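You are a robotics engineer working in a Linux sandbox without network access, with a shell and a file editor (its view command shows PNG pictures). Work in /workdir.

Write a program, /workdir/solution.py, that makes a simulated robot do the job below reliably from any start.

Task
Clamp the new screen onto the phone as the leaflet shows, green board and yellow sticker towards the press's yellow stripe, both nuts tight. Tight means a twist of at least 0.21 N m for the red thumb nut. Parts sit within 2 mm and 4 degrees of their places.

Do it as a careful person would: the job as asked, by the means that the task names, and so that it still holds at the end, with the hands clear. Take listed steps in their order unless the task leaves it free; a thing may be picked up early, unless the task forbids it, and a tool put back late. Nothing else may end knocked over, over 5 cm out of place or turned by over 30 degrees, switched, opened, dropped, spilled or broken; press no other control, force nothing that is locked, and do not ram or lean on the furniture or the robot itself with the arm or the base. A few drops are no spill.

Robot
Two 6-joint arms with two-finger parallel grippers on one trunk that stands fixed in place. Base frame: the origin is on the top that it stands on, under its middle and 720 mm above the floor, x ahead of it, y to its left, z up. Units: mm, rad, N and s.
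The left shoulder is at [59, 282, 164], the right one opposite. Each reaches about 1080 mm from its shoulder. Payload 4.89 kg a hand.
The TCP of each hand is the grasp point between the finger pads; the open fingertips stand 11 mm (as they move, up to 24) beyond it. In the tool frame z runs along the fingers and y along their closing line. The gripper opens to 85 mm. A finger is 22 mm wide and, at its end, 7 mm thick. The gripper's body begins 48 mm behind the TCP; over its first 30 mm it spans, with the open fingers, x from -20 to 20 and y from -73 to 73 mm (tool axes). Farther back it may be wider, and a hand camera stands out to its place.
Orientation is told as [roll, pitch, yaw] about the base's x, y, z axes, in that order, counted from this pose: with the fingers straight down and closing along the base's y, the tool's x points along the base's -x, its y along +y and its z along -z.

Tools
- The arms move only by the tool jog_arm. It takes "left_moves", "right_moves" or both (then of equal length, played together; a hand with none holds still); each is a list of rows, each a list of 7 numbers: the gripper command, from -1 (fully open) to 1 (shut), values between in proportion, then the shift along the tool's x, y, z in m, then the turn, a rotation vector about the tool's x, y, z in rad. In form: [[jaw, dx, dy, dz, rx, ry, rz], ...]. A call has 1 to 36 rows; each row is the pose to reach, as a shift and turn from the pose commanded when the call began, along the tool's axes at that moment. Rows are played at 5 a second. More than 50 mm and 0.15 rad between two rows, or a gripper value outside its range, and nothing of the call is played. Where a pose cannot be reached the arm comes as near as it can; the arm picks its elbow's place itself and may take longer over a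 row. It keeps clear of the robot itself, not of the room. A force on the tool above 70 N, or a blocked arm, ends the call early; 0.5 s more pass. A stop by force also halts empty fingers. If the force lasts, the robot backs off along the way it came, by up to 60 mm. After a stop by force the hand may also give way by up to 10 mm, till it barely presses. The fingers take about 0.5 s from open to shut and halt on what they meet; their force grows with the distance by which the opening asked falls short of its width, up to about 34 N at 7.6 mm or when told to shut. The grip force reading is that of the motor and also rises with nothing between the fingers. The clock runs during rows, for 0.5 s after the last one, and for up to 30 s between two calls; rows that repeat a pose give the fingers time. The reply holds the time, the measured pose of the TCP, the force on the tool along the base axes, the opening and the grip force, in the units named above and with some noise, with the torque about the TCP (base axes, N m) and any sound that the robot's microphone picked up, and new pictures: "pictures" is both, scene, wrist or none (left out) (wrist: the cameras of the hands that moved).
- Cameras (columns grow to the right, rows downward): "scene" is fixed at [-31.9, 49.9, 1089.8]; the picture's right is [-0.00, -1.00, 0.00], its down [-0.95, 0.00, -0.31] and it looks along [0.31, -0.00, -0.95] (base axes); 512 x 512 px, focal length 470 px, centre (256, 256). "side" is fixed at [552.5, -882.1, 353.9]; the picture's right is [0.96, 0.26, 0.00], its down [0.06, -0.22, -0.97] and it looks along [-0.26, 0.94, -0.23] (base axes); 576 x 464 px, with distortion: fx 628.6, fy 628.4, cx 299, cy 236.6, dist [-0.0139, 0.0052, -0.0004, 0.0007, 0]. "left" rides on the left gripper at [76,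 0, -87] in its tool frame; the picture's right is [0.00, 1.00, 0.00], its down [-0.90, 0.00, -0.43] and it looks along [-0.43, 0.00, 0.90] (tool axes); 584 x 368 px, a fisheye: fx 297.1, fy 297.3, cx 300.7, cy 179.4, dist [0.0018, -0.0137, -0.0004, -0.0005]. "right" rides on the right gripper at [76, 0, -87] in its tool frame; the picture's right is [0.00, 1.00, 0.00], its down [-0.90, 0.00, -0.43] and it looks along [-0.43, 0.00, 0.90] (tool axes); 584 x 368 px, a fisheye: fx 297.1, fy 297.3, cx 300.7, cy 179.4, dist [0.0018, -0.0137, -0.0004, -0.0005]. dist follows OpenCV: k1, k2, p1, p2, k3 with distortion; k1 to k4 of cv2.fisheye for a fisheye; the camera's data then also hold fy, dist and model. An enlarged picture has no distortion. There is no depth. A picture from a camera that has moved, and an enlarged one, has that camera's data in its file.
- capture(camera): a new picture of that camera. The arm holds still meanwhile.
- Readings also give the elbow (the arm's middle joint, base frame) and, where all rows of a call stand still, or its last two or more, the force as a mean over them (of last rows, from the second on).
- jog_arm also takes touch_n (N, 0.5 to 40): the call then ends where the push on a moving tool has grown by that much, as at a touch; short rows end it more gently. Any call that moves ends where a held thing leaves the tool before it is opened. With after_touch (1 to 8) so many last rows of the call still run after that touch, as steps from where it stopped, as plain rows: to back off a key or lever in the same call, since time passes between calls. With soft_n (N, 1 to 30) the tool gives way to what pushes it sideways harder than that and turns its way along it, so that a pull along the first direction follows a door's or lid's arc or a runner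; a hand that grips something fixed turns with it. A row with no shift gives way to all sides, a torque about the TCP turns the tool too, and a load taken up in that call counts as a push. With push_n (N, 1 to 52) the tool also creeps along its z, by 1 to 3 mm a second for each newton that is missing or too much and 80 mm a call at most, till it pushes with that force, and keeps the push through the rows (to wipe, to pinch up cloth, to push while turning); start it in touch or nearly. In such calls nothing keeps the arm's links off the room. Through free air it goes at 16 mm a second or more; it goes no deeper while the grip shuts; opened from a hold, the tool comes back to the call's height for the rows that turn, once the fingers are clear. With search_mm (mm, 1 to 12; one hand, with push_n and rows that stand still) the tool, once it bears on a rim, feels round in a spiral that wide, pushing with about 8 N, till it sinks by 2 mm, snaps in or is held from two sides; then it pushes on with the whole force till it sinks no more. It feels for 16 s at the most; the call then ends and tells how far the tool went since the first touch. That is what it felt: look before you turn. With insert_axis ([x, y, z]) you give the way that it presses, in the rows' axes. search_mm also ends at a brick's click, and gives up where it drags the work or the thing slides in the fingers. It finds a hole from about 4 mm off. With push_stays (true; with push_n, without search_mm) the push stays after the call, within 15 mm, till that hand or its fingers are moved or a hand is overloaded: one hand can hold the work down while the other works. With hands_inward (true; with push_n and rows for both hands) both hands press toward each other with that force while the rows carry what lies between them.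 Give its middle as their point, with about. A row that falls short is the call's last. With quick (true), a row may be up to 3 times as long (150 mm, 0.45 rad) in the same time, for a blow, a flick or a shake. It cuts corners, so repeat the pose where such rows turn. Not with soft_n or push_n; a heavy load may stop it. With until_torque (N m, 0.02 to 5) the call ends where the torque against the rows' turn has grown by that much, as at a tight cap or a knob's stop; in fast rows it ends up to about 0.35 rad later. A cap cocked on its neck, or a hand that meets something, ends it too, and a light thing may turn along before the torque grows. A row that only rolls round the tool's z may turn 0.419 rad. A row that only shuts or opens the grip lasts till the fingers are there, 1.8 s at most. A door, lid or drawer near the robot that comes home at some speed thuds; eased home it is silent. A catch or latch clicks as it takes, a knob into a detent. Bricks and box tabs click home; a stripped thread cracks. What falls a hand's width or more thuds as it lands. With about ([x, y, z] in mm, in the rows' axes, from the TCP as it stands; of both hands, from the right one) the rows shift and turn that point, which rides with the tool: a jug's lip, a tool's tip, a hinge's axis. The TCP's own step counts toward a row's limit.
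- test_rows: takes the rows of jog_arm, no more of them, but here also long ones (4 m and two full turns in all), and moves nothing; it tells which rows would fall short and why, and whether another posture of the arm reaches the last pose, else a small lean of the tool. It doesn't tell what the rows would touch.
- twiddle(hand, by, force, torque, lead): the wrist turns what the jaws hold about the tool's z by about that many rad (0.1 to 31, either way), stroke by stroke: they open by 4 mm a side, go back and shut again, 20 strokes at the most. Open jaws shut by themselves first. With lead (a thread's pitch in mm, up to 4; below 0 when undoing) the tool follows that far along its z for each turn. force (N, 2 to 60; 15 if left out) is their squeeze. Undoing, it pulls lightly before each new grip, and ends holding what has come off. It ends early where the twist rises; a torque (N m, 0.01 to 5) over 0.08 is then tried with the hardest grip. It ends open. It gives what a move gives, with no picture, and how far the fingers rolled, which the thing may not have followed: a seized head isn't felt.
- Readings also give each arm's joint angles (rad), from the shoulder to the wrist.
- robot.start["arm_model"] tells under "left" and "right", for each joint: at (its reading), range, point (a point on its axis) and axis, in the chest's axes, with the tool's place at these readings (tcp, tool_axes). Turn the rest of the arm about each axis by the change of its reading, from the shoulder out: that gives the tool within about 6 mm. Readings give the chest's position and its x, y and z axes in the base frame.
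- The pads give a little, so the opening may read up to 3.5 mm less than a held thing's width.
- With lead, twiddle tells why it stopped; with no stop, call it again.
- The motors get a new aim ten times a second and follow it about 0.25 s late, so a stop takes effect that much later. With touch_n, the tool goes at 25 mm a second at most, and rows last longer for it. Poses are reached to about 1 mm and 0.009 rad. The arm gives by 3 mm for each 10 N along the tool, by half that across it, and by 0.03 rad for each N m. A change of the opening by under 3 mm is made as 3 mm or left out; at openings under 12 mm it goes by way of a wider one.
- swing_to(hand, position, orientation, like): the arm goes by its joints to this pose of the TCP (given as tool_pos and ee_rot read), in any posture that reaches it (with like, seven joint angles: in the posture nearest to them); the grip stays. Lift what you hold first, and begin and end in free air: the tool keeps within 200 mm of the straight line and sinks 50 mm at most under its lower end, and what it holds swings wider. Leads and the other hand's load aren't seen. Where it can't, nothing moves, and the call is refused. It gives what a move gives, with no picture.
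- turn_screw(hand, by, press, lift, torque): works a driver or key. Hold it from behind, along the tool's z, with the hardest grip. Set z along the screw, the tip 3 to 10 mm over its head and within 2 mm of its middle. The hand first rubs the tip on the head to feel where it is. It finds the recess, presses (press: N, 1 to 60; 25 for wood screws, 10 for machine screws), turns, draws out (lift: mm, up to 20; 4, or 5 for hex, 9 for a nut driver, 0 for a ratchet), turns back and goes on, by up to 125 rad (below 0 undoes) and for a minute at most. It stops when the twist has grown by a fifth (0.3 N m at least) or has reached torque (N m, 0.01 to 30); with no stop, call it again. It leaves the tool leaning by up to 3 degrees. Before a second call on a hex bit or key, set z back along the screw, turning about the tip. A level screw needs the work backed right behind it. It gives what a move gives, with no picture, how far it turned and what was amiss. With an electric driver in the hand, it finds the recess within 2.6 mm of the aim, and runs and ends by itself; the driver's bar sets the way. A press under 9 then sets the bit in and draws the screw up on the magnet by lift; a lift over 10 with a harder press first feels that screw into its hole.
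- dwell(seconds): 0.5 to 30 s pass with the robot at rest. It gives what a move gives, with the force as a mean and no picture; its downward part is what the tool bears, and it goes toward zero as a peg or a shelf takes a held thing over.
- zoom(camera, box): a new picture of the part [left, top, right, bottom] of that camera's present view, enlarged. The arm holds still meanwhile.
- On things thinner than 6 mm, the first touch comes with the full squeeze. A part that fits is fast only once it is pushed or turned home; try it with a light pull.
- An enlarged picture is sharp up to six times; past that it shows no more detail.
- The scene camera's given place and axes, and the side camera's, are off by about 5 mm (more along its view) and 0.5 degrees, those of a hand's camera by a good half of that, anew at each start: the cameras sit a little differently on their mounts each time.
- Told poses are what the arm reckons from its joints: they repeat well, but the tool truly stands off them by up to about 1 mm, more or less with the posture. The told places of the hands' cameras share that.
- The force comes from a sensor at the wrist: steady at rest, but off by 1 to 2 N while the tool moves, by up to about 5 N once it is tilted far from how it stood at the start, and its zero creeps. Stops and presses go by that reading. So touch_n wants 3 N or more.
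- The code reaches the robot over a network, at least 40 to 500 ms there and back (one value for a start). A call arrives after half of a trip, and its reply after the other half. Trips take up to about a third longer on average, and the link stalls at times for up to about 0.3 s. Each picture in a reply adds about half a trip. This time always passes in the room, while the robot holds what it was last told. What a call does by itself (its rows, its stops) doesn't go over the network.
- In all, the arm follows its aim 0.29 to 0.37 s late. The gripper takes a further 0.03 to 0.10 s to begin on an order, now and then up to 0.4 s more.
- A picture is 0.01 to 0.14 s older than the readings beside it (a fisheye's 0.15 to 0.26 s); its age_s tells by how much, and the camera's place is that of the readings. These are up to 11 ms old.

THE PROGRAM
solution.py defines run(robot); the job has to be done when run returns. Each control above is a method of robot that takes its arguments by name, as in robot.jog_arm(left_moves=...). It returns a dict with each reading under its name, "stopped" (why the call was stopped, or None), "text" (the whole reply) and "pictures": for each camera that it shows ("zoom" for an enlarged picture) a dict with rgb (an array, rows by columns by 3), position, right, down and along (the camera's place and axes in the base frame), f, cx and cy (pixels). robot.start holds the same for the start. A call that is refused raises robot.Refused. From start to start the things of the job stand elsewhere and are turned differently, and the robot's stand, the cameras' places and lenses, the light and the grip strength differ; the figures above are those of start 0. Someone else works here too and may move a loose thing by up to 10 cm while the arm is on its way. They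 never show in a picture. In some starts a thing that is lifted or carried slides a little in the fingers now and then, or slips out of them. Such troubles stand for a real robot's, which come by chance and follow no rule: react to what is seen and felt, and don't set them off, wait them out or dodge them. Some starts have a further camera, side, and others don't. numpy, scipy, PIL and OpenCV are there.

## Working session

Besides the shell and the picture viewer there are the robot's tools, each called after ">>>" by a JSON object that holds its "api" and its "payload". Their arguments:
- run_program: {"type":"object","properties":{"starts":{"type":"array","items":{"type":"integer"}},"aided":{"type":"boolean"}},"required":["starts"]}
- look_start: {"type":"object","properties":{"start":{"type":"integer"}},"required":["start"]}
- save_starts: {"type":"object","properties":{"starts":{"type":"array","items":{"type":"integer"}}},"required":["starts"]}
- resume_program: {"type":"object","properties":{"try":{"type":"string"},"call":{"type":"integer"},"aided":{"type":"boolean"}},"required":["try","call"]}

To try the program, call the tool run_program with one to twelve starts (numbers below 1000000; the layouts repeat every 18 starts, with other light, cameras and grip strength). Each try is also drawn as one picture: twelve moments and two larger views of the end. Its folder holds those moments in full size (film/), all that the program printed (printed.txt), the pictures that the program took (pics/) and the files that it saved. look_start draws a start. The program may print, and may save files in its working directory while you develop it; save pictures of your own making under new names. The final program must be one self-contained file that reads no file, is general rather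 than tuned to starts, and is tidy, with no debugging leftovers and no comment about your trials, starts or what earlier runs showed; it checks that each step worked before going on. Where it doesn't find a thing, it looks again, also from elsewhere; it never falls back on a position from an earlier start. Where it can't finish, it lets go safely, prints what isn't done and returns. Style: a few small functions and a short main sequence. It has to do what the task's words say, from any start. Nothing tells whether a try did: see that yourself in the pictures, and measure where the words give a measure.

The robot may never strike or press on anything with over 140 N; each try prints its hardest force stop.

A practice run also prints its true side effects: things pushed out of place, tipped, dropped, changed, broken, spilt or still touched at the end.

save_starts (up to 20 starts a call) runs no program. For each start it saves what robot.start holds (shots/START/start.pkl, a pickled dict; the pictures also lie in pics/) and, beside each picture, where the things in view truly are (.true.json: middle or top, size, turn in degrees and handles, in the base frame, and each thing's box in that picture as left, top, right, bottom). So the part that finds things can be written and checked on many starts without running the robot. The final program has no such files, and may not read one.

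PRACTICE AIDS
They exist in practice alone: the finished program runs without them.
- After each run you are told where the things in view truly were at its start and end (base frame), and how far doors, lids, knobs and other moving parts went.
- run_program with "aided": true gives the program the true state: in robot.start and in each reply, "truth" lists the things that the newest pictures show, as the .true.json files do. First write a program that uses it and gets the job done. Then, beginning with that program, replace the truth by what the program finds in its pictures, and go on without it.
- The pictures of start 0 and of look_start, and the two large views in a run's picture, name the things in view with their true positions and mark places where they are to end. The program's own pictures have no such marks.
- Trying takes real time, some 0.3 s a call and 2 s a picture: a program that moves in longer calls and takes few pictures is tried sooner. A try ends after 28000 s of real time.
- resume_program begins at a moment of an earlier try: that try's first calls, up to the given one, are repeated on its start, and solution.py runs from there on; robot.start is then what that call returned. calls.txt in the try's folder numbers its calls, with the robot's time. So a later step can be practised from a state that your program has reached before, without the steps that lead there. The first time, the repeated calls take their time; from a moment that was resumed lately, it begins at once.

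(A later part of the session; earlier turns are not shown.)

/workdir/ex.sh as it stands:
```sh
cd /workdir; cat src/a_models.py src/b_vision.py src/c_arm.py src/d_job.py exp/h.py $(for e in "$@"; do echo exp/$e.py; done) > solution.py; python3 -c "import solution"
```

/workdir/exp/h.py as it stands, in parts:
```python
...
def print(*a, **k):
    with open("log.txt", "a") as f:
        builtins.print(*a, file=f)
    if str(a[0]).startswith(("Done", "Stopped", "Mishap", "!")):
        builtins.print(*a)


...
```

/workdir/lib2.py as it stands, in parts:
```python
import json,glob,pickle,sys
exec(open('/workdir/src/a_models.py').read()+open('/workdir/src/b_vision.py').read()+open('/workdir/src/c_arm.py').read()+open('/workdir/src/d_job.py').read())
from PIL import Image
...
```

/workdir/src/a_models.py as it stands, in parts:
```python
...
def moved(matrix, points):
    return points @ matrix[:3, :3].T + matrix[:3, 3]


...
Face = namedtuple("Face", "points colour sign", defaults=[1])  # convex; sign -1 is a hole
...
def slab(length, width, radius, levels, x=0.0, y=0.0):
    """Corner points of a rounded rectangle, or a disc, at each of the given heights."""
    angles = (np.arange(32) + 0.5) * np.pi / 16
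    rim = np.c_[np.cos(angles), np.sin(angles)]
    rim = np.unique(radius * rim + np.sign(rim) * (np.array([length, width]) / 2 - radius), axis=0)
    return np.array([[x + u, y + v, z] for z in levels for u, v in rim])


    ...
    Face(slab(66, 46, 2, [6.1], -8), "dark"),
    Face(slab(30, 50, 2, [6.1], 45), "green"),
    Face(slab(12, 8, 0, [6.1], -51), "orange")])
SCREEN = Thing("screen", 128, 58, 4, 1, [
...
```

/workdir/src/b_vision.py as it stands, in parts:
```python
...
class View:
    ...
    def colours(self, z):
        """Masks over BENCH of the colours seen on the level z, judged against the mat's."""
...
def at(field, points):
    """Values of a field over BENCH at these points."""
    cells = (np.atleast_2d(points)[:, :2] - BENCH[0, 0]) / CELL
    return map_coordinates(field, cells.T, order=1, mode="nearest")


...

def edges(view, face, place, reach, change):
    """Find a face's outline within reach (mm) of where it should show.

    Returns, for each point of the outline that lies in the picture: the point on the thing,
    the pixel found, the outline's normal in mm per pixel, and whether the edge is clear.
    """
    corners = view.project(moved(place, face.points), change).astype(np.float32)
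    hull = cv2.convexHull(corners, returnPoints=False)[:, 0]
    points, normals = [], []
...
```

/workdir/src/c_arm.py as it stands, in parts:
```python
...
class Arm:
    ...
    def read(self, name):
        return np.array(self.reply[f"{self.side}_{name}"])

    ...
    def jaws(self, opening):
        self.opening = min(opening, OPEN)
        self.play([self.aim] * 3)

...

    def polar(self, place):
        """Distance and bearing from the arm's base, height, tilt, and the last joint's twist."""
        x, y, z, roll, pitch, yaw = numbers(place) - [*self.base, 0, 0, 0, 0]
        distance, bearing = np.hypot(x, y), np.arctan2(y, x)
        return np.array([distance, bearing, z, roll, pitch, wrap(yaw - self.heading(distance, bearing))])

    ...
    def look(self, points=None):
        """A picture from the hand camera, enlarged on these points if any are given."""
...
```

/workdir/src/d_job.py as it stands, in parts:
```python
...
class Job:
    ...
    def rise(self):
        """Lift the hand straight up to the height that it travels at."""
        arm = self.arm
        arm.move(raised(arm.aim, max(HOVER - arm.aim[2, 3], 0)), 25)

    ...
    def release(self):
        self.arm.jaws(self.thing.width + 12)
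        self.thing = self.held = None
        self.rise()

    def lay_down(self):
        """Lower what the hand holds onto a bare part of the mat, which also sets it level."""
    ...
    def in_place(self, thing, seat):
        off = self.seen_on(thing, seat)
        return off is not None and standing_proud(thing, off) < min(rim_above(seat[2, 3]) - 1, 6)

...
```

```bash
cd /workdir && sed -n 1,420p src/d_job.py
```

```text
# ---------------------------------------------------------------- the job

TRIES = 8  # how often a step is tried
HOVER = 135.0  # TCP height from which things are looked at; what is held then clears the studs
HIGH = 370.0  # TCP height that clears the leaflets
LYING = (8, 8, 1, 0.02, 0.02, 0.15)  # how well a spotted thing's pose is known
HELD = (3, 1, 2, 0.01, 0.08, 0.02)  # how a thing may shift in the fingers
SEATED = (1, 1, 3, 0.03, 0.03, 0.03)  # how a thing may lie off its seat
THREADED = (1, 1, 1, 0.003, 0.003, 0.01)  # how a nut may stand on its stud
SUPPORT = 0.45  # the share of a thing's outlines that a picture must bear out
OFF_CENTRE = 33.0  # the fingers pass between the brackets if they grip within this of the middle
BESIDE = pose(0, -95, HOVER)  # where, in the press's frame, a carried thing is turned and waits
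NUDGES = [(0, 0), (0, 0), (1, 0), (-1, 0), (0, 1), (0, -1), (1, 1), (1, -1), (-1, 1), (-1, -1)]  # if it sticks
STEEP = 0.36  # a thing that leans sideways by more leaves no room for a finger at its foot
SHOVE = 130.0  # far enough to push a thing past the brackets and a stud
FLAT = np.pi / 4  # the angle from one flat of a nut to the next
STROKE = 3.5 * FLAT  # the wrist turns a nut from this twist to its opposite
WIDE = NUT.width + 24  # an opening that leaves a nut room if the press shifts
TIGHT = 0.35  # N m that a nut is tightened to

# How a thing may lie that has fallen onto or against another: height, roll and pitch.
STACKED = [(0, 0, 0), (14, 0, 0), (34, 0, 0), (48, 0, 0)]
LEANING = [(z, way * roll, way * pitch) for way in (1, -1) for z, roll, pitch in (
    (8, 0.28, 0), (20, 0.75, 0), (38, 0.3, 0), (8, 0, 0.13), (25, 0, 0.4), (52, 0, 0.4))]


def outline(thing, place, margin=0.0):
    length, width = thing.length + 2 * margin, thing.width + 2 * margin
    return moved(place, slab(length, width, 6 if thing.ways else width / 2, [0, thing.height]))


def alike(thing, seen, other):
    """Of the poses in which a symmetrical thing looks as seen, the one nearest to other."""
    turn = numbers(inv(seen) @ other)[5]
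    if thing.ways:
        turn = round(turn * thing.ways / (2 * np.pi)) * 2 * np.pi / thing.ways
    return seen @ pose(yaw=turn)


def flat(place):
    x, y, _, _, _, yaw = numbers(place)
    return pose(x, y, yaw=yaw)


def apart(one, other):
    return norm(one[:2, 3] - other[:2, 3])


def could_lie(thing, place):
    return -5 < outline(thing, place)[:, 2].min() < 52 and tilt(place) < (1.1 if thing.ways else 0.2)


def grip_height(thing, roll=0.0):
    """The TCP's height above a thing's underside: the fingers cover 5 mm of its side, if the mat lets them."""
    return fingertips(thing.width) + max(min(0.2 * thing.height, thing.height - 5), 10 * abs(roll) - 1)


def standing_proud(thing, off):
    """How much higher than it should a thing stands that lies so far off its seat."""
    return outline(thing, off)[:, 2].max() - thing.height if thing.ways else off[2, 3] - THREAD * (thing is NUT)


def rim_above(z):
    """How far the brackets or studs that take a part stand above its seat at this height."""
    return (BRACKET_TOP if z < BRACKET_TOP else STUD_TOP) - z


def wind_up(arm, twist, height):
    """Roll an open hand back for a stroke and centre it on its nut. Returns the nut's height, if it shows."""
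    arm.roll(twist)
    guess = pose(*arm.aim[:2, 3], height)
    view = arm.look(outline(NUT, guess, margin=4)).behind(arm.fingers())
    seen, support = max((fit([view], NUT, guess, THREADED, reach)[:2] for reach in (2, 4, 9)), key=lambda hit: hit[1])
    print("  nut", arm.side, fmt(inv(guess) @ seen), round(support, 2), round(height, 2))  # DBG
    if support < SUPPORT:
        return None
    arm.move(pose(*seen[:3, 3] + [0, 0, grip_height(NUT)], yaw=numbers(arm.aim)[5]))
    return seen[2, 3]


def fmt(m):  # DBG
    n = numbers(m)  # DBG
    return f"[{n[0]:.2f} {n[1]:.2f} {n[2]:.2f} | {np.degrees(n[3]):.2f} {np.degrees(n[4]):.2f} {np.degrees(n[5]):.2f}]"  # DBG


def TRUTH(reply):  # DBG
    t = reply.get("truth") or []  # DBG
    TRUTH.p = ([e["yaw"] for e in t if e["name"] == "gold pressure bar"] or [getattr(TRUTH, "p", 0)])[0]  # DBG
    return [int((e["yaw"] - TRUTH.p) % 360) for e in sorted(t, key=lambda e: e["centre"][1]) if "red thumb" in e["name"] and e["centre"][2] > 50]  # DBG


class Job:
    def __init__(self, robot):
        self.robot = robot
        self.arms = [Arm(robot, side) for side in ("left", "right")]
        self.arm = self.arms[1]
        self.press = pose(260, 0, 0)
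        self.placed = []  # (thing, its seat in the press's frame)
        self.thing = self.held = None  # what the working hand holds, and its pose in that hand
        self.overviews = []
        self.emptied = []  # places that things have left since the overviews were taken
        self.to_tall = None
        self.mishaps = 0  # how often the present step has gone wrong

    # ---- getting about

    def go(self, goal, arm=None):
        """Travel to a pose; where the arm falls short on the way, it goes round by the press."""
        arm, hub = arm or self.arm, self.press @ BESIDE
        for stops in ([goal], [arm.from_polar(*arm.polar(hub)[:3]), goal]):
            if all(arm.play(arm.route(stop, hub)) for stop in stops):
                return
            if arm.reply["stopped"]:
                break
        raise Trouble(f"the {arm.side} arm {arm.reply['stopped'] or 'could not get through'}")

    def rise(self):
        """Lift the hand straight up to the height that it travels at."""
        arm = self.arm
        arm.move(raised(arm.aim, max(HOVER - arm.aim[2, 3], 0)), 25)

    def park(self, arm, twist=0.0):
        """Fold an arm back behind its shoulder, where the other arm can reach past it."""
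        self.go(arm.from_polar(540, arm.outward * 2.5, HIGH, twist=twist), arm)

    def use(self, arm):
        """Bring this arm out over the middle of the bench, and the other one away."""
        if arm is not self.arm:
            self.park(self.arm)
            self.arm = arm
            self.go(arm.from_polar(*arm.polar(self.press)[:2], HIGH))

    def survey(self):
        """Two wide pictures of the bench from the working arm, looking out and looking back."""
        arm, views = self.arm, []
        for x, yaw in ((350, 0), (250, -arm.outward * 0.9 * np.pi)):
            self.go(pose(x, arm.outward * (120 - self.mishaps % 3 * 30), HIGH, yaw=yaw))
            views.append(arm.look())
        return views

    def scene(self):
        return View(self.robot.capture(camera="scene")["pictures"]["scene"])

    # ---- the press

    def start(self):
        """Survey the bench, and measure the press and each hand camera's mount."""
        for arm in self.arms:
            self.use(arm)
            for self.mishaps in range(3):
                views = self.survey()
                if self.spot_press(views) and self.calibrate(views):
                    break
            else:
                raise Trouble("the press could not be measured")
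            self.overviews += views
        taken = self.taken_up()
        paint(taken, moved(self.press, slab(PLATE.length + 30, PLATE.width + 30, 0, [0])), 0)
        tall = cv2.morphologyEx(taken, cv2.MORPH_OPEN, np.ones((37, 37)))
        self.to_tall = distance_to(cv2.dilate(tall, np.ones((15, 15))) & taken)

    def taken_up(self):
        """A mask of the bench where no overview shows bare mat."""
        return (sum(view.colours(0)["mat"] for view in self.overviews) == 0).astype(np.uint8)

    def spot_press(self, views):
        """Place the press roughly, by its plate or else by the top of the stack on it. False if unseen."""
        thing, seat = ([(PLATE, np.eye(4))] + [entry for entry in self.placed if entry[0].ways])[-1]
        for tried in (views, [self.scene()]):
            found = [fit([view], thing, guess, (8, 8, 4, 0.01, 0.01, 0.1), 8)[:2]
                     for view in tried for _, guess in spot(view, thing, seat[2, 3])]
            print("  spot press", [(fmt(p), float(round(s, 2))) for p, s in found])  # DBG
            place, support = max(found, key=lambda hit: hit[1], default=(None, 0))
            if support > SUPPORT:
                self.press = flat(alike(thing, place, self.press @ seat) @ inv(seat))
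                return True
        return False

    def calibrate(self, earlier):
        """Fit the press and the camera's mount together, to views from four sides."""
        arm, press, views = self.arm, self.press, []
        stands = [press @ pose(x, 0, HOVER, yaw=yaw)
                  for x, yaw in ((-15, 0), (15, np.pi), (50, np.pi / 2), (-50, -np.pi / 2))]
        for stand in sorted(stands, key=lambda place: arm.polar(place)[5]):
            if abs(arm.polar(stand)[5]) < 2.95:
                self.go(stand)
                views.append(arm.look(outline(PLATE, press)))
                press, support, change = fit(views, EMPTY_PRESS, press, (8, 8, 0.01, 0.004, 0.004, 0.1), 12,
                                             camera_spread=(3, 3, 6, 0.006, 0.006, 0.006))
                print("cal", arm.side, fmt(press), round(support, 2), fmt(arm.mount @ change))  # DBG
                if support < 0.6:
                    return False
                press[2, 3], arm.mount = 0, arm.mount @ change
                for view in views + earlier:
                    view.camera = view.camera @ change
        self.press = flat(press)
        return True

    def covers(self):
        """The solids that may hide the press from the hand camera."""
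        things = [(thing, self.press @ seat) for thing, seat in self.placed]
        if self.thing:
            things.append((self.thing, self.arm.pose @ self.held))
        return self.arm.fingers() + [outline(*entry) for entry in things]

    def backdrop(self, thing):
        """The solids against which a thing shows no outline."""
        return [moved(self.press, face.points) for face in brackets()] if thing is SCREEN else []

    def on_press(self, points):
        return (abs(moved(inv(self.press), points)[..., :2]) < [PLATE.length / 2, PLATE.width / 2]).all(-1).any()

    def fit_press(self, view, shift):
        """The press's pose in a picture, if it lies within shift (mm) of where it was."""
        press, support, _ = fit([view.behind(self.covers())], EMPTY_PRESS, self.press,
                                (shift / 2, shift / 2, 0.4, 0.002, 0.002, shift / 200), shift + 1)
        print("  press", fmt(inv(self.press) @ press), round(support, 2))  # DBG
        return press if support > 0.6 else None

    def measure_press(self, stand):
        """Measure the press from this hand pose in its own frame, following it if it has moved."""
        for attempt in range(4):
            self.go(self.press @ stand)
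            view = self.arm.look(outline(PLATE, self.press))
            press = self.fit_press(view, 10 if attempt else 5)
            if press is not None:
                shift, self.press = apart(press, self.press), flat(press)
                if shift < 3:
                    return view
            elif attempt:
                self.spot_press(self.survey())
        raise Trouble("the press could not be measured")

    # ---- picking a part up

    def sightings(self, thing):
        """Places where the thing may lie, each with its picture; then new pictures are taken."""
        yield from self.spotted(thing, self.overviews)
        self.overviews, self.emptied = [], []
        for arm in sorted(self.arms, key=lambda arm: arm is not self.arm):
            self.use(arm)
            views = self.survey()
            self.overviews += views
            yield from self.spotted(thing, views)
        yield from self.spotted(thing, [self.scene()])

    def spotted(self, thing, views):
        found = [(score, place, view) for view in views for score, place in spot(view, thing)]
        tried, least = list(self.emptied), 0.25 if thing.ways else 0.4
        for score, place, view in sorted(found, key=lambda hit: -hit[0]):
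            if score > least and self.loose(thing, place) and all(apart(place, other) > 25 for other in tried):
                tried.append(place)
                least = max(least, 0.6 * score)
                print("  sighting", fmt(place), round(score, 2))  # DBG
                yield place, view

    def loose(self, thing, place):
        """Whether a sighting can be of a loose part, not of a fitted one or of something big."""
        fitted = any(other is thing and apart(place, self.press @ seat) < 24 for other, seat in self.placed)
        middle = place[:3, 3]
        return at(self.to_tall, middle)[0] > 8 and not fitted and (self.mishaps or not self.on_press(middle))

    def locate(self, view, thing, near):
        """The thing's pose in a picture, about there, or None. After a mishap it need not lie flat."""
        guesses = [near]
        slides = (0, 15, -15) if thing is BAR else (0,)  # its end may lie outside the picture
        for z, roll, pitch in (STACKED + LEANING * (thing.ways > 0)) if self.mishaps else [(near[2, 3], 0, 0)]:
            guesses += [guess @ pose(x, roll=roll, pitch=pitch) for _, guess in spot(view, thing, z) for x in slides
                        if apart(guess, near) < 160 and self.loose(thing, guess)]
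        fits = [fit([view], thing, guess, LYING, reach)[:2] for guess in guesses for reach in (3, 8)]
        fits = [(support - tilt(seen) / 5 - abs(seen[2, 3]) / 300 - apart(seen, near) / 500, seen, support) for seen, support in fits
                if support > SUPPORT + tilt(seen) / 8 and self.loose(thing, seen) and could_lie(thing, seen)]
        print("  hover", self.arm.side, [(fmt(p), float(round(s, 2))) for _, p, s in sorted(fits, key=lambda hit: -hit[0])[:3]])  # DBG
        return alike(thing, max(fits, key=lambda hit: hit[0])[1], near) if fits else None

    def grips(self, arm, thing, place, view):
        """(cost, hand pose) of each way to grip the thing, those with most room about them first."""
        others = cv2.morphologyEx(1 - view.colours(0)["mat"], cv2.MORPH_OPEN, np.ones((2, 2)))
        eye, own = view.camera[:3, 3], outline(thing, place, margin=3)
        paint(others, eye + (own - eye) * eye[2] / (eye[2] - own[:, 2:]), 0)
        to_any = distance_to(others)
        studs = moved(self.press, np.array([[x, 0, 0] for x in STUDS]))[:, :2]
        ranked = []
        for shift in (0, 15, -15, 30, -30, 48, -48) if thing.ways else (0,):
            for yaw in np.arange(0, 2 * np.pi, np.pi if thing.ways else np.pi / 12):
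                grip = place @ pose(shift, 0, grip_height(thing, numbers(place)[3]), yaw=yaw)
                fingers = moved(grip, slab(22, thing.width + 28, 0, [0]))
                body = moved(grip, np.array([[0, 66, 0], [0, -66, 0], [-85, 0, 0]]))
                twist = arm.polar(grip)[5]
                cost = (abs(shift) / 3 + 20 * (abs(shift) > OFF_CENTRE) + abs(twist) + 2 * abs(twist - arm.twist)
                        + 3 * (5 - at(to_any, fingers)).clip(0).sum()
                        + 30 * (self.on_press(fingers) and place[2, 3] < PLATE.height - 3)
                        + 0.5 * (35 - at(self.to_tall, body)).clip(0).sum()
                        + 2 * (28 - norm(body[:2, None, :2] - studs, axis=2)).clip(0).sum())
                if abs(twist) < 2.9:  # chance varies the choice when a step keeps going wrong
                    ranked.append((cost + np.random.uniform(0, 15 * max(self.mishaps - 1, 0)), grip))
        return sorted(ranked, key=lambda pair: pair[0])

    def can_reach(self, goal):
        above = raised(goal, HOVER - goal[2, 3])
        return self.arm.reaches(self.arm.route(above, self.press @ BESIDE) + line(above, goal))

    def plan_grip(self, thing, place, view):
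        """Choose the arm and a grip that it can reach; awkward grips come last."""
        def effort(arm):
            distance = arm.polar(place)[0]
            return distance - 150 * (arm is self.arm) + 1000 * (distance < 290)

        for low, high in ((0, 30), (30, np.inf)):
            for arm in sorted(self.arms, key=effort):
                for cost, grip in self.grips(arm, thing, place, view)[:16]:
                    if low <= cost < high:
                        self.use(arm)
                        if arm.aim[2, 3] > HIGH - 50:  # lower down it reaches farther
                            self.go(arm.from_polar(*arm.polar(self.press @ BESIDE)[:3], twist=arm.twist))
                        if self.can_reach(grip):
                            print("  plan", arm.side, round(cost), round((inv(place) @ grip)[0, 3]))  # DBG
                            return grip
        return None

    def approach(self, thing, place, view):
        """Close in on a sighting, looking again on the way. Returns the thing's pose and the grip."""
        for _ in range(6):
            if abs(numbers(place)[3]) > STEEP or tilt(place) > 0.6:
                place = self.shove(thing, place)
            grip = self.plan_grip(thing, place, view)
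            if grip is None:
                return None
            arm = self.arm
            arm.opening = thing.width + 14
            self.go(raised(grip, HOVER - grip[2, 3]))
            view = arm.look()
            seen = self.locate(view, thing, place)
            if seen is None:
                return None
            change, hold, place = numbers(inv(place) @ seen), inv(place) @ grip, seen
            if norm(change[:3]) > 14 or norm(change[3:]) > 0.15:
                continue
            arm.move(place @ hold @ pose(z=35))
            seen, support, _ = fit([arm.look(outline(thing, place))], thing, place, LYING, 3)
            print("  low", fmt(seen), round(support, 2))  # DBG
            if support > (0.55 if self.mishaps else 0.7):
                seen = alike(thing, seen, place)
                return seen, seen @ hold
            self.rise()
        return None

    def shove(self, thing, place):
        """Push a thing by its end, away from the press, to give the fingers room. Returns its new place."""
        arm = self.arm
        way = flat(place) @ pose(yaw=np.pi * (place[:2, 0] @ (place - self.press)[:2, 3] < 0))
        start = way @ pose(-thing.length / 2 - 18, 0, max(place[2, 3] - 2, 1.5) + fingertips(0))
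        start = pose(*thing.height * place[:2, 2]) @ start @ pose(yaw=np.pi / 2)
        start = min(start, start @ pose(yaw=np.pi), key=lambda hand: abs(arm.polar(hand)[5]))
        arm.opening = 0
        self.go(raised(start, HOVER - start[2, 3]))
        if not arm.move(start, 5, touch_n=4):
            arm.move(raised(arm.aim, 2))
        print("  hook", fmt(inv(start) @ arm.pose), arm.read("contact_force"))  # DBG
        arm.move(pose(*SHOVE * way[:2, 0]) @ arm.aim, 6, touch_n=11)
        print("  pulled", fmt(inv(start) @ arm.pose), arm.read("contact_force"))  # DBG
        shift = (arm.aim - start)[:2, 3]
        self.rise()
        return pose(*0.9 * shift) @ flat(place)

    def pick(self, thing):
        """Find the thing, grip it and lift it."""
        for sighting, view in self.sightings(thing):
            found = self.approach(thing, sighting, view)
            if found:
                break
        else:
            raise Trouble(f"the {thing.name} was not found")
        arm, (place, grip) = self.arm, found
        self.emptied += [sighting, place]
        if arm.move(grip @ pose(z=20)):
            arm.move(grip, 4, touch_n=6)
        if arm.aim[2, 3] > grip[2, 3] + 1.5:
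            if self.mishaps and thing.ways:
                self.rise()
                self.shove(thing, place)
            raise Trouble(f"the fingers met something beside the {thing.name}")
        arm.jaws(0)
        print("  grip", fmt(inv(arm.pose) @ place), arm.read("gripper_width"), arm.read("grip_force"), arm.read("contact_force"))  # DBG
        if not arm.holds(thing.width):
            arm.jaws(thing.width + 14)
            raise Trouble(f"the fingers missed the {thing.name}")
        self.thing, self.held = thing, inv(arm.pose) @ place
        if not thing.ways:
            self.held = alike(thing, self.held, np.eye(4))
        self.in_hand()
        away = 25 * grip[:2, 3] / norm(grip[:2, 3]) * (norm(grip[:2, 3]) < 150)  # from the camera's post
        low = raised(arm.aim, 22)
        arm.play(line(arm.aim, low, 12) + line(low, pose(*away) @ low))
        self.rise()

    # ---- carrying a part and putting it in

    def in_hand(self):
        """Measure the held thing's pose in the hand anew. Returns the picture."""
        arm, thing = self.arm, self.thing
        if not arm.holds(thing.width):
            raise Trouble(f"the {thing.name} is not in the fingers")
        view = arm.look(outline(thing, arm.pose @ self.held))
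        clear = view.behind(self.backdrop(thing))
        pivot = pose(z=-fingertips(thing.width) + 2)
        slides = [pivot @ pose(x, 0, z, 0, pitch) @ inv(pivot)
                  for pitch in (0, 0.15, -0.15, 0.35, -0.35) for x, z in ((0, 0), (4, 0), (-4, 0), (0, -3))]
        best, most = None, 0.0
        for slide in slides:
            seen, support, _ = fit([clear], thing, arm.pose @ slide @ self.held, HELD, 2 + thing.length / 50,
                                   squeeze=0.05 if "pad" in thing.name else 1e-6)
            if support > most + 0.03:
                best, most = seen, support
            if most > 0.7:
                break
        if most < SUPPORT:
            raise Trouble(f"the {thing.name} does not show in the fingers as it should")
```

```bash
cd /workdir && sed -n 420,669p src/d_job.py; cat exp/h.py; cat rs.py
```

```text
            raise Trouble(f"the {thing.name} does not show in the fingers as it should")
        self.held = alike(thing, inv(arm.pose) @ best, self.held)
        print("  in hand", fmt(self.held), round(most, 2), arm.read("gripper_width"), "" if slide is slides[0] else "multi")  # DBG
        return view

    def easier_way(self, seat):
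        """The held thing's seat, turned the way that suits the wrist if it fits both ways round."""
        def effort(way):
            twist = self.arm.polar(self.press @ way @ inv(self.held))[5]
            return abs(twist - self.arm.twist) + 10 * (abs(twist) > 2.6)

        return min(seat, seat @ pose(yaw=np.pi), key=effort) if self.thing.ways == 2 else seat

    def put(self, seat):
        """Lower the held thing onto its seat; it stays in the fingers."""
        arm, thing = self.arm, self.thing
        seat, z = self.easier_way(seat), seat[2, 3]
        rim, depth = rim_above(z), THREAD * (thing is NUT)
        self.measure_press(BESIDE @ flat(seat @ inv(self.held)))
        self.check_hold()
        arm.move(self.press @ seat @ pose(z=HOVER - z + self.held[2, 3]) @ inv(self.held))
        for nudge in NUDGES:
            arm.move(self.press @ seat @ pose(z=rim + 6) @ inv(self.held), 15)
            view = self.check_hold()
            if not thing.ways:
                view = arm.look(outline(PLATE, self.press))
            press = None if thing is BAR else self.fit_press(view, 1.5)
            place = (self.press if press is None else press) @ seat
            arm.move(place @ pose(*nudge, rim + 2) @ inv(self.held))
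            free = arm.move(place @ pose(*nudge, depth - 1) @ inv(self.held), 1.5, touch_n=8 if thing.ways else 4)
            self.in_hand()
            off = inv(place) @ arm.pose @ self.held
            print("  down", free, fmt(off), arm.read("contact_force"), arm.read("torque"))  # DBG
            if standing_proud(thing, off) < min(rim - 2, 3.5 if thing.ways else 6):
                return
            arm.move(raised(arm.aim, rim + 6 - off[2, 3]), 8)
        raise Trouble(f"the {thing.name} did not go into its place")

    def check_hold(self):
        """Measure the hold, which has to leave the hand clear of brackets and studs."""
        view = self.in_hand()
        if abs(self.held[0, 3]) > OFF_CENTRE or tilt(self.held) > 0.2:
            raise Trouble(f"the {self.thing.name} needs a better grip")
        return view

    def release(self):
        self.arm.jaws(self.thing.width + 12)
        self.thing = self.held = None
        self.rise()

    def lay_down(self):
        """Lower what the hand holds onto a bare part of the mat, which also sets it level."""
        arm, thing = self.arm, self.thing
        room = distance_to(self.taken_up())
        spine = np.linspace(-1, 1, 5)[:, None] * [(thing.length - thing.width) / 2, 0, 0]
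        hold = inv(flat(self.held))
        places = [pose(x, y, yaw=yaw) for x in range(150, 430, 20) for y in range(-200, 300, 20)
                  for yaw in np.arange(4) * np.pi / 2 + numbers(self.press)[5]]
        places.sort(key=lambda place: apart(place, arm.aim) / 30 + abs(arm.polar(place @ hold)[5])
                    - min(at(room, moved(place, spine)).min() - thing.width / 2, 25))
        for place in places[:20]:
            goal = raised(place @ hold, fingertips(thing.width))
            if self.can_reach(goal):
                self.go(raised(goal, HOVER - goal[2, 3]))
                arm.move(goal, 5, touch_n=10)
                print("  laid", fmt(arm.pose), arm.read("contact_force"))  # DBG
                if arm.aim[2, 3] < max(goal[2, 3], -self.held[2, 3]) + 5:
                    break
                self.rise()

    def let_go(self):
        """Leave the hand empty and above everything."""
        arm = self.arm
        if self.thing and arm.read("gripper_width") > 2:
            self.rise()
            self.lay_down()
            self.release()
        self.thing = self.held = None
        if arm.opening == 0:
            arm.jaws(NUT.width)
        self.rise()

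    def seen_on(self, thing, seat):
        """Look at a thing in the press. Returns how it lies off its seat, or None if it is not there."""
        arm = self.arm
        guesses = [seat @ pose(z=z) for z in (0, 3, 6, 9)] + [seat @ pose(yaw=np.pi)] * (thing.ways == 1)
        stand = pose(z=HOVER) @ flat(inv(self.press) @ arm.aim)
        for shift in ((-15, 0), (0, 25), (0, -25)):
            self.measure_press(stand @ pose(*shift))
            view = arm.look(outline(thing, self.press @ seat)).behind(arm.fingers() + self.backdrop(thing))
            seen, support = max((fit([view], thing, self.press @ guess, SEATED, 2)[:2] for guess in guesses),
                                key=lambda hit: hit[1])
            off = alike(thing, inv(self.press @ seat) @ seen, np.eye(4))
            print("  seated", fmt(off), round(support, 2))  # DBG
            if support > SUPPORT + 0.12 and norm(off[:2, 3]) < 2.5 and abs(numbers(off)[5]) < 0.07:
                return off
        return None

    def in_place(self, thing, seat):
        off = self.seen_on(thing, seat)
        return off is not None and standing_proud(thing, off) < min(rim_above(seat[2, 3]) - 1, 6)

    def fell_in(self, thing, seat):
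        """Whether the thing lies in its place although the step went wrong."""
        with suppress(Trouble):
            self.go(self.press @ pose(z=HOVER) @ flat(seat))
            return self.in_place(thing, seat)
        return False

    def install(self, thing, x, z):
        """One step of the leaflet, tried again after a mishap."""
        seat = pose(x, 0, z, yaw=np.pi * (x < 0))
        for self.mishaps in range(TRIES):
            try:
                self.pick(thing)
                self.put(seat)
                self.release()
                if self.in_place(thing, seat):
                    break
                raise Trouble(f"the {thing.name} does not lie in its place")
            except Trouble as trouble:
                print(f"Mishap: {trouble}.")
                print("  TROUBLE", trouble, self.arm.reply["stopped"])  # DBG
                self.let_go()
                if self.fell_in(thing, seat):
                    break
                self.overviews = []
        else:
            raise Trouble(f"the {thing.name} could not be fitted")
        self.placed.append((thing, seat))
        if thing is NUT:
            self.run_down(seat)

    # ---- the nuts

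    def reach_nut(self, seat):
        """Lower the open fingers about a nut on its stud. Returns its height above its seat."""
        arm = self.arm
        arm.opening = NUT.width + 12
        self.rise()
        self.go(self.press @ pose(z=HOVER) @ flat(seat) @ pose(-15))
        for _ in range(3):
            off = self.seen_on(NUT, seat)
            if off is not None and arm.move(self.press @ raised(seat, off[2, 3] + grip_height(NUT)), 5, touch_n=8):
                return off[2, 3]
            self.rise()
        raise Trouble("the fingers did not get about a nut")

    def run_down(self, seat):
        """Spin a nut down its stud to one flat short of its seat. Counting flats is finer than looking."""
        arm, gap = self.arm, THREAD
        self.reach_nut(seat)
        for _ in range(16):
            seen = wind_up(arm, STROKE, seat[2, 3] + gap)
            if seen is None:
                self.reach_nut(seat)
                continue
            gap = np.clip(gap, seen - seat[2, 3] - 1, seen - seat[2, 3] + 1)
            turn = min((round(gap / PITCH * 8) - 1) * FLAT, 2 * STROKE)
            if turn <= 0:
                return
            arm.jaws(0)
            free = arm.roll(STROKE - turn, PITCH, until_torque=0.25)
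            print("  stroke", free, round(turn, 2), arm.read("contact_force"), arm.read("torque"), TRUTH(arm.reply))  # DBG
            gap -= (STROKE - arm.twist) / (2 * np.pi) * PITCH
            arm.jaws(NUT.width + 12)
        raise Trouble("a nut does not run down its stud")

    def both(self, opening, steps):
        """Give both hands this opening and each a small step, in one call."""
        goals, rows = [], {}
        for arm, (shift, turn) in zip(self.arms, steps):
            arm.opening = opening
            goals.append(pose(*shift) @ arm.aim @ pose(z=-PITCH * turn / (2 * np.pi), yaw=-turn))
            rows.update(arm.rows(goals[-1:] * 2))
        reply = self.robot.jog_arm(**rows)
        for arm, goal in zip(self.arms, goals):
            arm.arrived(reply, goal)

    def readings(self, name):
        return np.array([arm.read(name) for arm in self.arms])

    def turn_nuts(self):
        """One stroke of both hands. Returns how far they rolled till both nuts resisted.

        A nut resists if it bears the full twist, or pries the fingers apart with its corners.
        """
        still = [((0, 0, 0), 0)] * 2
        self.both(WIDE, still)
        rest, zero = self.readings("contact_force"), self.readings("torque")[:, 2]
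        self.both(0, still)
        self.both(0, [((0, 0, -1.5), 0)] * 2)
        if not all(arm.holds(NUT.width) for arm in self.arms):
            raise Trouble("a nut is not between the fingers")
        narrowest, rolled, resists = NUT.width, np.zeros(2), np.zeros(2, bool)
        log = []  # DBG
        while not resists.all() and rolled.max() < STROKE:
            twist, width = self.readings("torque")[:, 2] - zero, self.readings("gripper_width")
            narrowest = np.minimum(narrowest, width)
            resists |= (twist > TIGHT) | (width > narrowest + 1)
            log.append((twist, width, norm(self.readings("contact_force") - rest - [0, 0, 3], axis=1) > 6, TRUTH(self.arm.reply)[::-1]))  # DBG
            turns = np.where(twist < 0.15, 0.1, 0.04) * ~resists
            shifts = 0.08 * (self.readings("contact_force") - rest - [0, 0, 3]).clip(-4, 4)  # no pull, no side force
            self.both(0, zip(shifts, turns))
            rolled += turns
        for k in (0, 1):  # DBG
            print("  both", "+-"[k], resists[k], rolled[k].round(2), " ".join(f"{t[k] * 100:.0f}" + "~" * int(c[k]) + (f"/{w[k]}" if w[k] > 28 else "") for t, w, c, _ in log), log[0][3][k:k + 1], TRUTH(self.arm.reply)[::-1][k:k + 1])  # DBG
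        self.both(WIDE, still)
        return rolled.max()

    def tighten(self):
        """Turn both nuts at once, one in each hand, which keeps the bar level and the press still."""
        nuts = sorted((self.press @ seat for thing, seat in self.placed if thing is NUT), key=lambda nut: -nut[1, 3])
        height = nuts[0][2, 3]
        self.rise()
        for arm, nut in sorted(zip(self.arms, nuts), key=lambda pair: pair[0] is not self.arm):
            arm.opening = WIDE
            self.go(arm.from_polar(*arm.polar(nut)[:2], HOVER), arm)
            if not arm.move(raised(arm.aim, height + grip_height(NUT) - HOVER), 5, touch_n=8):
                raise Trouble("the fingers did not get about a nut")
        firm = 0
        for _ in range(8):
            for arm, twist in zip(self.arms, (0, STROKE)):  # so that each camera swings on its own side
                wind_up(arm, twist, height)
            firm = firm + 1 if self.turn_nuts() < 1.5 * FLAT else 0
            if firm == 2:
                return
        raise Trouble("the nuts did not get tight")

    def withdraw(self):
        """Let go, and take both hands away."""
        for self.arm in sorted(self.arms, key=lambda arm: arm is not self.arm):
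            with suppress(Trouble, self.robot.Refused):
                self.let_go()
                self.park(self.arm, self.arm.twist)


def run(robot):
    job = Job(robot)
    try:
        job.start()
        for thing, x, z in STEPS:
            print("=====", thing.name, job.arm.reply["time"])  # DBG
            job.install(thing, x, z)
        job.tighten()
        print("Done: the screen is clamped and both nuts are tight.")
    except (Trouble, robot.Refused) as trouble:
        left = [f"fit the {thing.name}" for thing, _, _ in STEPS[len(job.placed):]] + ["tighten the nuts"]
        print(f"Stopped: {trouble}. Not done: {', '.join(left)}.")
    job.withdraw()


# ---- practice harness
import pickle, os, builtins


def print(*a, **k):
    with open("log.txt", "a") as f:
        builtins.print(*a, file=f)
    if str(a[0]).startswith(("Done", "Stopped", "Mishap", "!")):
        builtins.print(*a)


KNOWN = {"head pan, tilt", "hardest press of base, trunk or arm so far", "stops so far", "stopped", "text", "time", "pictures", "truth", "fingers rolled", "strokes", "zoom", "capture", "taken", "enlarged"}


class Counting:
    def __init__(self, robot, count=0):
        self._robot, self.count = robot, count
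        self.start, self.Refused = robot.start, robot.Refused

    def __getattr__(self, name):
        def call(**kw):
            self.count += 1
            reply = getattr(self._robot, name)(**kw)
            if reply.get("stopped") and "asked" not in reply["stopped"]:
                print("  STOP", self.count, name, reply["stopped"])
            for key in reply:
                if name not in ("zoom", "capture", "test_rows") and key not in KNOWN and not key.startswith(("left_", "right_", "chest", "left joints", "right joints")):
                    print("  KEY", self.count, name, key, str(reply[key])[:200])
            return reply
        return call


def save(job, name):
    robot = job.robot
    job.robot = job.arms[0].robot = job.arms[1].robot = None
    views = job.overviews
    job.overviews = [(v.data, v.camera) for v in views]
    state = dict(job.__dict__); state["arms"] = [a.__dict__ for a in job.arms]; state["arm"] = job.arms.index(job.arm)
    state["placed"] = [(t.name, s) for t, s in job.placed]; state["thing"] = job.thing and job.thing.name
    pickle.dump((robot.count, state), open(f"state_{name}.pkl", "wb"))
    job.overviews = views
    job.robot = job.arms[0].robot = job.arms[1].robot = robot
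    print("saved", name, "at call", robot.count)


def load(robot, path):
    count, state = pickle.load(open(path, "rb"))
    robot = Counting(robot, count)
    job = Job.__new__(Job); job.mishaps = 0; job.__dict__.update(state); job.robot = robot
    things = {t.name: t for t, _, _ in STEPS}
    job.arms = []
    for d in state["arms"]:
        a = Arm.__new__(Arm); a.__dict__.update(d); a.robot = robot; job.arms.append(a)
    job.arm = job.arms[state["arm"]]
    job.overviews = [View(*v) for v in state["overviews"]]
    job.placed = [(things[n], s) for n, s in state["placed"]]; job.thing = things.get(state["thing"])
    return job


_install, _tighten, _run = Job.install, Job.tighten, run


def install(self, *a, **k):
    save(self, len(self.placed))
    return _install(self, *a, **k)


def tighten(self, *a, **k):
    save(self, len(self.placed))
    return _tighten(self, *a, **k)


Job.install, Job.tighten = install, tighten


def find_state(robot):
    import glob
    for f in sorted(glob.glob("/workdir/runs/*/state_*.pkl"), reverse=True):
        c, st = pickle.load(open(f, "rb"))
        r = st["arms"][st["arm"]]["reply"]
        if abs(r["time"] - robot.start["time"]) < 6 and all(norm(np.subtract(r[k + "_tool_pos"], robot.start[k + "_tool_pos"])) < 3 for k in ("left", "right")):
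            print("state", f, c); return f


def carry_on(job, upto=10):
    try:
        for thing, x, z in STEPS[len(job.placed):upto]:
            print("=====", thing.name, job.arm.reply["time"])
            job.install(thing, x, z)
        if upto > 9:
            job.tighten()
        print("Done")
    except Trouble as t:
        print("Stopped", t)


def run(robot):
    if robot.start["time"] > 1:
        job = load(robot, find_state(robot))
        carry_on(job, globals().get("UPTO", 10))
        job.withdraw()
    else:
        _run(Counting(robot))


def load_at(robot, path, side):
    job = load(robot, path)
    for a in job.arms:
        a.reply = robot.start; a.aim = a.pose; a.opening = float(a.read("gripper_width"))
    job.arm = job.arms[side == "right"]
    return job
import sys,glob,re
for d in sorted(glob.glob(f'/workdir/runs/{sys.argv[1]}*')):
    t=open(d+'/log.txt').read().split('\n')
    print('##',d.split('/')[-1])
    step=''; n=0; turns=[]
    for l in t:
        if l.startswith('====='): step=l[6:]; n=0
        if l.startswith('  down'):
            n+=1
            if n>1: print('  [%s] again'%step,l[:70])
        if l.startswith('  turn'):
            turns.append(l.split()[1][0].replace('8','+')+l.split()[2]+':')
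        elif l.startswith('   twist'):
            w=l.split(); st=[x for x in w[3:] if re.match(r'-?\d+~?$',x)]; c=sum('~' in x for x in st)
            turns[-1]+=('' if w[2]=='yes' else 'N')+str(len(st))+(f'~{c}' if c>2 else '')+','
        elif re.match(r'  (both|TROUBLE|STOP|laid|hook|pulled)|Stopped|Done|Traceback|\w*Error|RAMP|->',l) or ('  KEY' in l and 'as was asked' not in l and 'dwell' not in l and 'head pan' not in l and 'left the tool' not in l) or '  stroke False' in l or (l.startswith('  plan') and int(l.split()[2])>=30): print(('[%s]'%step if l.startswith('  ') and 'both' not in l else '')+(l[:22]+' ..'+l[22:][-90:] if l.startswith('  both') else l[:130]))
    if turns: print('  turns',' '.join(turns))
```

```bash
cd /workdir && ls runs | tail -8; grep -n "" runs/062_start39/log.txt | sed -n '/pressure bar/,$p' | cut -c1-200 | head -40; sed -n 355,370p runs/062_start39/calls.txt | cut -c1-260
```

```text
060_start69
061_start69
062_start36
062_start38
062_start39
062_start40
062_start41
062_start50
142:===== pressure bar 822.1
143:saved 4 at call 289
144:  sighting [364.00 -22.00 0.00 | 0.00 0.00 90.00] 0.65
145:  plan right 39 -30
146:  hover right [('[368.62 -21.87 0.37 | 0.23 0.16 87.05]', 0.52), ('[368.64 -21.87 0.38 | 0.18 0.15 87.04]', 0.52), ('[368.65 -21.86 0.34 | 0.15 0.12 87.04]', 0.51)]
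147:  low [368.64 -21.44 0.30 | -0.19 -0.18 87.04] 0.75
148:  KEY 296 jog_arm stopped in row 7 (right hand) the force on the tool changed by as much as was asked; the commanded pose now lies on the row's line, as far along as the tool got
149:Mishap: the fingers met something beside the pressure bar.
150:  TROUBLE the fingers met something beside the pressure bar stopped in row 7 (right hand): the force on the tool changed by as much as was asked; the commanded pose now lies on the row's line, as 
151:  press [0.19 -0.33 -0.09 | -0.00 -0.04 -0.06] 0.92
152:  seated [0.97 -0.91 -3.61 | -0.09 -0.03 -0.89] 0.05
153:  press [-0.37 0.19 0.06 | 0.01 -0.01 0.06] 0.91
154:  seated [-1.63 -1.03 -0.13 | -0.18 -2.18 2.00] 0.05
155:  press [0.33 -0.07 -0.07 | -0.01 -0.06 -0.01] 0.93
156:  seated [-1.36 0.27 4.46 | -0.13 -5.40 -3.06] 0.04
157:  sighting [364.00 -22.00 0.00 | 0.00 0.00 90.00] 0.63
158:  plan right 40 -30
159:  hover right [('[368.22 -22.04 1.67 | 0.67 0.73 86.99]', 0.51), ('[368.25 -21.98 1.26 | 0.66 0.51 87.02]', 0.51), ('[368.35 -21.95 1.09 | -0.01 0.36 87.03]', 0.5)]
160:  low [368.44 -21.47 -0.34 | 0.10 -0.06 87.03] 0.76
161:  KEY 321 jog_arm stopped in row 7 (right hand) the force on the tool changed by as much as was asked; the commanded pose now lies on the row's line, as far along as the tool got
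162:  hook [0.27 0.05 -0.10 | 0.11 -0.11 -0.07] [-0.3 -0.5  0.9]
163:  pulled [0.30 -129.72 0.10 | 0.23 -0.11 -0.07] [-0.1  1.2  2.1]
164:Mishap: the fingers met something beside the pressure bar.
165:  TROUBLE the fingers met something beside the pressure bar None
166:  press [-0.20 0.31 0.13 | 0.00 -0.02 -0.08] 0.92
167:  seated [0.81 -0.87 -3.83 | 0.00 0.26 -0.91] 0.07
168:  press [0.24 -0.44 -0.09 | 0.01 -0.03 0.06] 0.93
169:  seated [-1.31 -0.90 7.82 | -0.22 -7.56 2.07] 0.06
170:  press [-0.04 0.12 0.02 | -0.03 -0.05 0.02] 0.93
171:  seated [-0.00 0.00 0.00 | 0.00 0.00 0.00] 0.0
172:  sighting [360.00 -146.00 0.00 | 0.00 0.00 85.00] 0.84
173:  plan right 9 0
174:  hover right [('[361.96 -144.83 1.26 | 1.91 0.26 87.13]', 0.76), ('[362.15 -144.83 1.23 | 0.18 0.20 87.14]', 0.76), ('[362.03 -144.82 1.20 | 1.18 0.29 87.13]', 0.76)]
175:  low [362.14 -144.62 -0.19 | 1.07 -0.40 87.12] 0.98
176:  grip [-0.50 -0.05 -23.69 | -0.13 0.23 0.03] 49.9 34.8 [-1.4 -0.8  1.7]
177:  in hand [-0.34 -0.08 -23.48 | -0.21 0.27 0.02] 0.84 49.9 
178:  press [-0.17 0.55 -0.06 | -0.03 -0.03 -0.10] 0.78
179:  in hand [0.65 -0.09 -23.59 | -0.22 0.67 0.06] 0.77 49.9 
180:  STOP 361 jog_arm stopped in row 3 (right hand): the held thing left the tool; the commanded pose is now the measured one
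181:  KEY 361 jog_arm stopped in row 3 (right hand) the held thing left the tool; the commanded pose is now the measured one
355 973.4 s jog_arm
356 975.1 s jog_arm
357 977.7 s jog_arm
358 977.9 s zoom
359 978.2 s zoom
360 979.9 s jog_arm
361 981.5 s jog_arm
362 982.9 s jog_arm
363 983.2 s test_rows
364 984.4 s jog_arm
365 985.9 s jog_arm
366 987.1 s jog_arm
367 992.6 s jog_arm
368 998.2 s jog_arm
369 1003.7 s jog_arm
370 1004.9 s jog_arm
```

```bash
cd /workdir && sed -n '180,200p' runs/062_start39/log.txt | cut -c1-220; ls runs/062_start39; cat runs/062_start39/printed.txt | tail -5 | cut -c1-300
```

```text
  STOP 361 jog_arm stopped in row 3 (right hand): the held thing left the tool; the commanded pose is now the measured one
  KEY 361 jog_arm stopped in row 3 (right hand) the held thing left the tool; the commanded pose is now the measured one
Mishap: the pressure bar is not in the fingers.
  TROUBLE the pressure bar is not in the fingers stopped in row 3 (right hand): the held thing left the tool; the commanded pose is now the measured one
  STOP 364 jog_arm stopped in row 3 (right hand): the held thing left the tool; the commanded pose is now the measured one
  KEY 364 jog_arm stopped in row 3 (right hand) the held thing left the tool; the commanded pose is now the measured one
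Stopped: the right arm stopped in row 3 (right hand): the held thing left the tool; the commanded pose is now the measured one. Not done: fit the pressure bar, fit the collar, fit the collar, fit the thumb nut, fit the t
calls.txt
film
film.png
log.txt
pics
printed.txt
solution.py
state_0.pkl
state_1.pkl
state_2.pkl
state_3.pkl
state_4.pkl
Mishap: the fingers missed the screen.
Mishap: the fingers met something beside the pressure bar.
Mishap: the fingers met something beside the pressure bar.
Mishap: the pressure bar is not in the fingers.
Stopped: the right arm stopped in row 3 (right hand): the held thing left the tool; the commanded pose is now the measured one. Not done: fit the pressure bar, fit the collar, fit the collar, fit the thumb nut, fit the thumb nut, tighten the nuts.
```

```bash
cd /workdir && cp -r src src_old62 && python3 - <<'E'
import re
p='src/a_models.py'; s=open(p).read()
s=s.replace('''    Face(slab(30, 50, 2, [6.1], 45), "green"),
    Face(slab(12, 8, 0, [6.1], -51), "orange")])''','''    Face(slab(12, 8, 0, [6.1], -51), "orange"),
    Face(slab(30, 50, 2, [6.1], 45), "green")])''')
open(p,'w').write(s)
p='src/b_vision.py'; s=open(p).read()
s=s.replace('''def edges(view, face, place, reach, change):''','''def shows_mark(view, thing, place):
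    """Whether the colour of the thing's last face shows where it would if the thing lay there."""
    mark = [face for face in thing.faces if face.sign > 0][-1]
    points = moved(place, 0.7 * mark.points + 0.3 * mark.points.mean(0))
    return at(view.colours(place[2, 3] + thing.height)[mark.colour], points).mean() > 0.5


def edges(view, face, place, reach, change):''')
open(p,'w').write(s)
p='src/c_arm.py'; s=open(p).read()
s=s.replace('''    def polar(self, place):''','''    def holds_anything(self):
        self.jaws(0)
        return self.read("gripper_width") > 2

    def polar(self, place):''')
open(p,'w').write(s)
p='src/d_job.py'; s=open(p).read()
s=s.replace('''        if self.thing and arm.read("gripper_width") > 2:
            self.rise()
            self.lay_down()
            self.release()
        self.thing''','''        for _ in range(3):
            if self.thing and arm.holds_anything():
                with suppress(Trouble):
                    self.rise()
                    self.lay_down()
                    self.release()
        self.thing''')
s=s.replace('''            return self.in_place(thing, seat)
        return False
''','''            print("  mark", shows_mark(self.arm.look(), thing, self.press @ seat))  # DBG
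            if not thing.ways or shows_mark(self.arm.look(), thing, self.press @ seat):
                return self.in_place(thing, seat)
        return False
''')
open(p,'w').write(s)
E
bash ex.sh; cat lib2.py | head -40; ls runs/062_start40/pics | head -5; ls runs/062_start40/pics | wc -l
```

```text
import json,glob,pickle,sys
exec(open('/workdir/src/a_models.py').read()+open('/workdir/src/b_vision.py').read()+open('/workdir/src/c_arm.py').read()+open('/workdir/src/d_job.py').read())
from PIL import Image
def pic(path):
    d=json.load(open(path.replace('.png','.json'))); d['rgb']=np.array(Image.open(path).convert('RGB')); return d
000_left.json
000_left.png
000_right.json
000_right.png
000_scene.json
262
```

>>> {"api": "resume_program", "payload": {"try": "062_start39", "call": 206}}

```text
start 39: the program ran to its end; ended at 1262 s after 397 calls; force stops 0; side effects: none; picture: runs/063_start39/film.png
truly, at the start (base frame, mm): red press pad middle [274.0, 212.0, 3.0], turned 95.0 degrees; white phone body middle [435.0, 291.0, 4.0], turned 143.0 degrees; new phone screen middle [466.0, -11.0, 10.0], turned -93.0 degrees; blue press pad middle [283.0, -194.0, 3.0], turned -83.0 degrees; gold pressure bar middle [368.0, -21.0, 5.0], turned -93.0 degrees; white collar middle [492.0, -148.0, 5.0], turned -131.0 degrees; white collar middle [410.0, -265.0, 5.0], turned 163.0 degrees; red thumb nut middle [412.0, -194.0, 8.0], turned -14.0 degrees; red thumb nut middle [35.0, -89.0, 8.0], turned 58.0 degrees; screen press leaflet middle [623.0, 48.0, 133.0], turned -89.0 degrees; small white monitor middle [505.0, -435.0, 43.0], turned -90.0 degrees; screen rest middle [466.0, -11.0, 4.0], turned -93.0 degrees; monitor rest middle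 [505.0, -435.0, 9.0], turned -90.0 degrees; long black spacer middle [430.0, -475.0, 28.0], turned -90.0 degrees; short orange spacer middle [430.0, -407.0, 10.0], turned -90.0 degrees; black thumb nut middle [423.0, -330.0, 8.0], turned -90.0 degrees
truly, at the end (base frame, mm): red press pad middle [271.0, 9.0, 19.0], turned 90.0 degrees; white phone body middle [270.0, 10.0, 26.0], turned -90.0 degrees; new phone screen middle [270.0, 10.0, 30.0], turned -90.0 degrees; blue press pad middle [271.0, 10.0, 35.0], turned -90.0 degrees; gold pressure bar middle [270.0, 10.0, 43.0], turned -90.0 degrees; white collar middle [270.0, -76.0, 52.0], turned 110.0 degrees; white collar middle [271.0, 95.0, 52.0], turned -169.0 degrees; red thumb nut middle [270.0, 96.0, 64.0], turned 91.0 degrees; red thumb nut middle [270.0, -76.0, 64.0], turned 112.0 degrees
Done
```

```bash
cd /workdir && python3 rs.py 063 | cut -c1-170 | head -20; grep -n "mark\|=====" runs/063_start39/log.txt | head -20
```

```text
## 063_start39
  [thumb nut 939.8] again   down False [-0.21 -0.17 8.14 | -0.01 -0.19 -0.41] [-0.2 -0.9  1.4] [
  both + True 2.06 0/3 ..0 28/30.0 29/30.0 26/30.0 28/30.0 23/30.0 22/29.6 13/29.6 9/28.9 24/28.1 35 35 30 45 [] []
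  both - True 1.74 1/2 .. 11/29.6 13/29.6 13/29.2 -3/28.5 24/28.1 24/28.1 22 28 27 25 38 19 5 7 18 11 10 1 -5 [] []
  both + True 0.52 -8/ ..30.0 30/30.0 29/30.0 21/30.0 10/29.6 10/29.2 -4/28.5 42 [] []
  both - True 0.24 -17 ../29.2 -4/28.1 31 42 30 28 22 21 [] []
  both + True 0.04 15/ ..29.6 36/29.6 13/29.6 34/29.6 [] []
  both - True 0.3 -15/ ..29.6 7/28.9 9/28.1 55 [] []
Done
2:===== screen 589.2
18:===== blue pad 626.0
34:===== pressure bar 699.3
49:===== collar 732.4
65:===== collar 768.0
82:===== thumb nut 807.5
116:===== thumb nut 939.8
```

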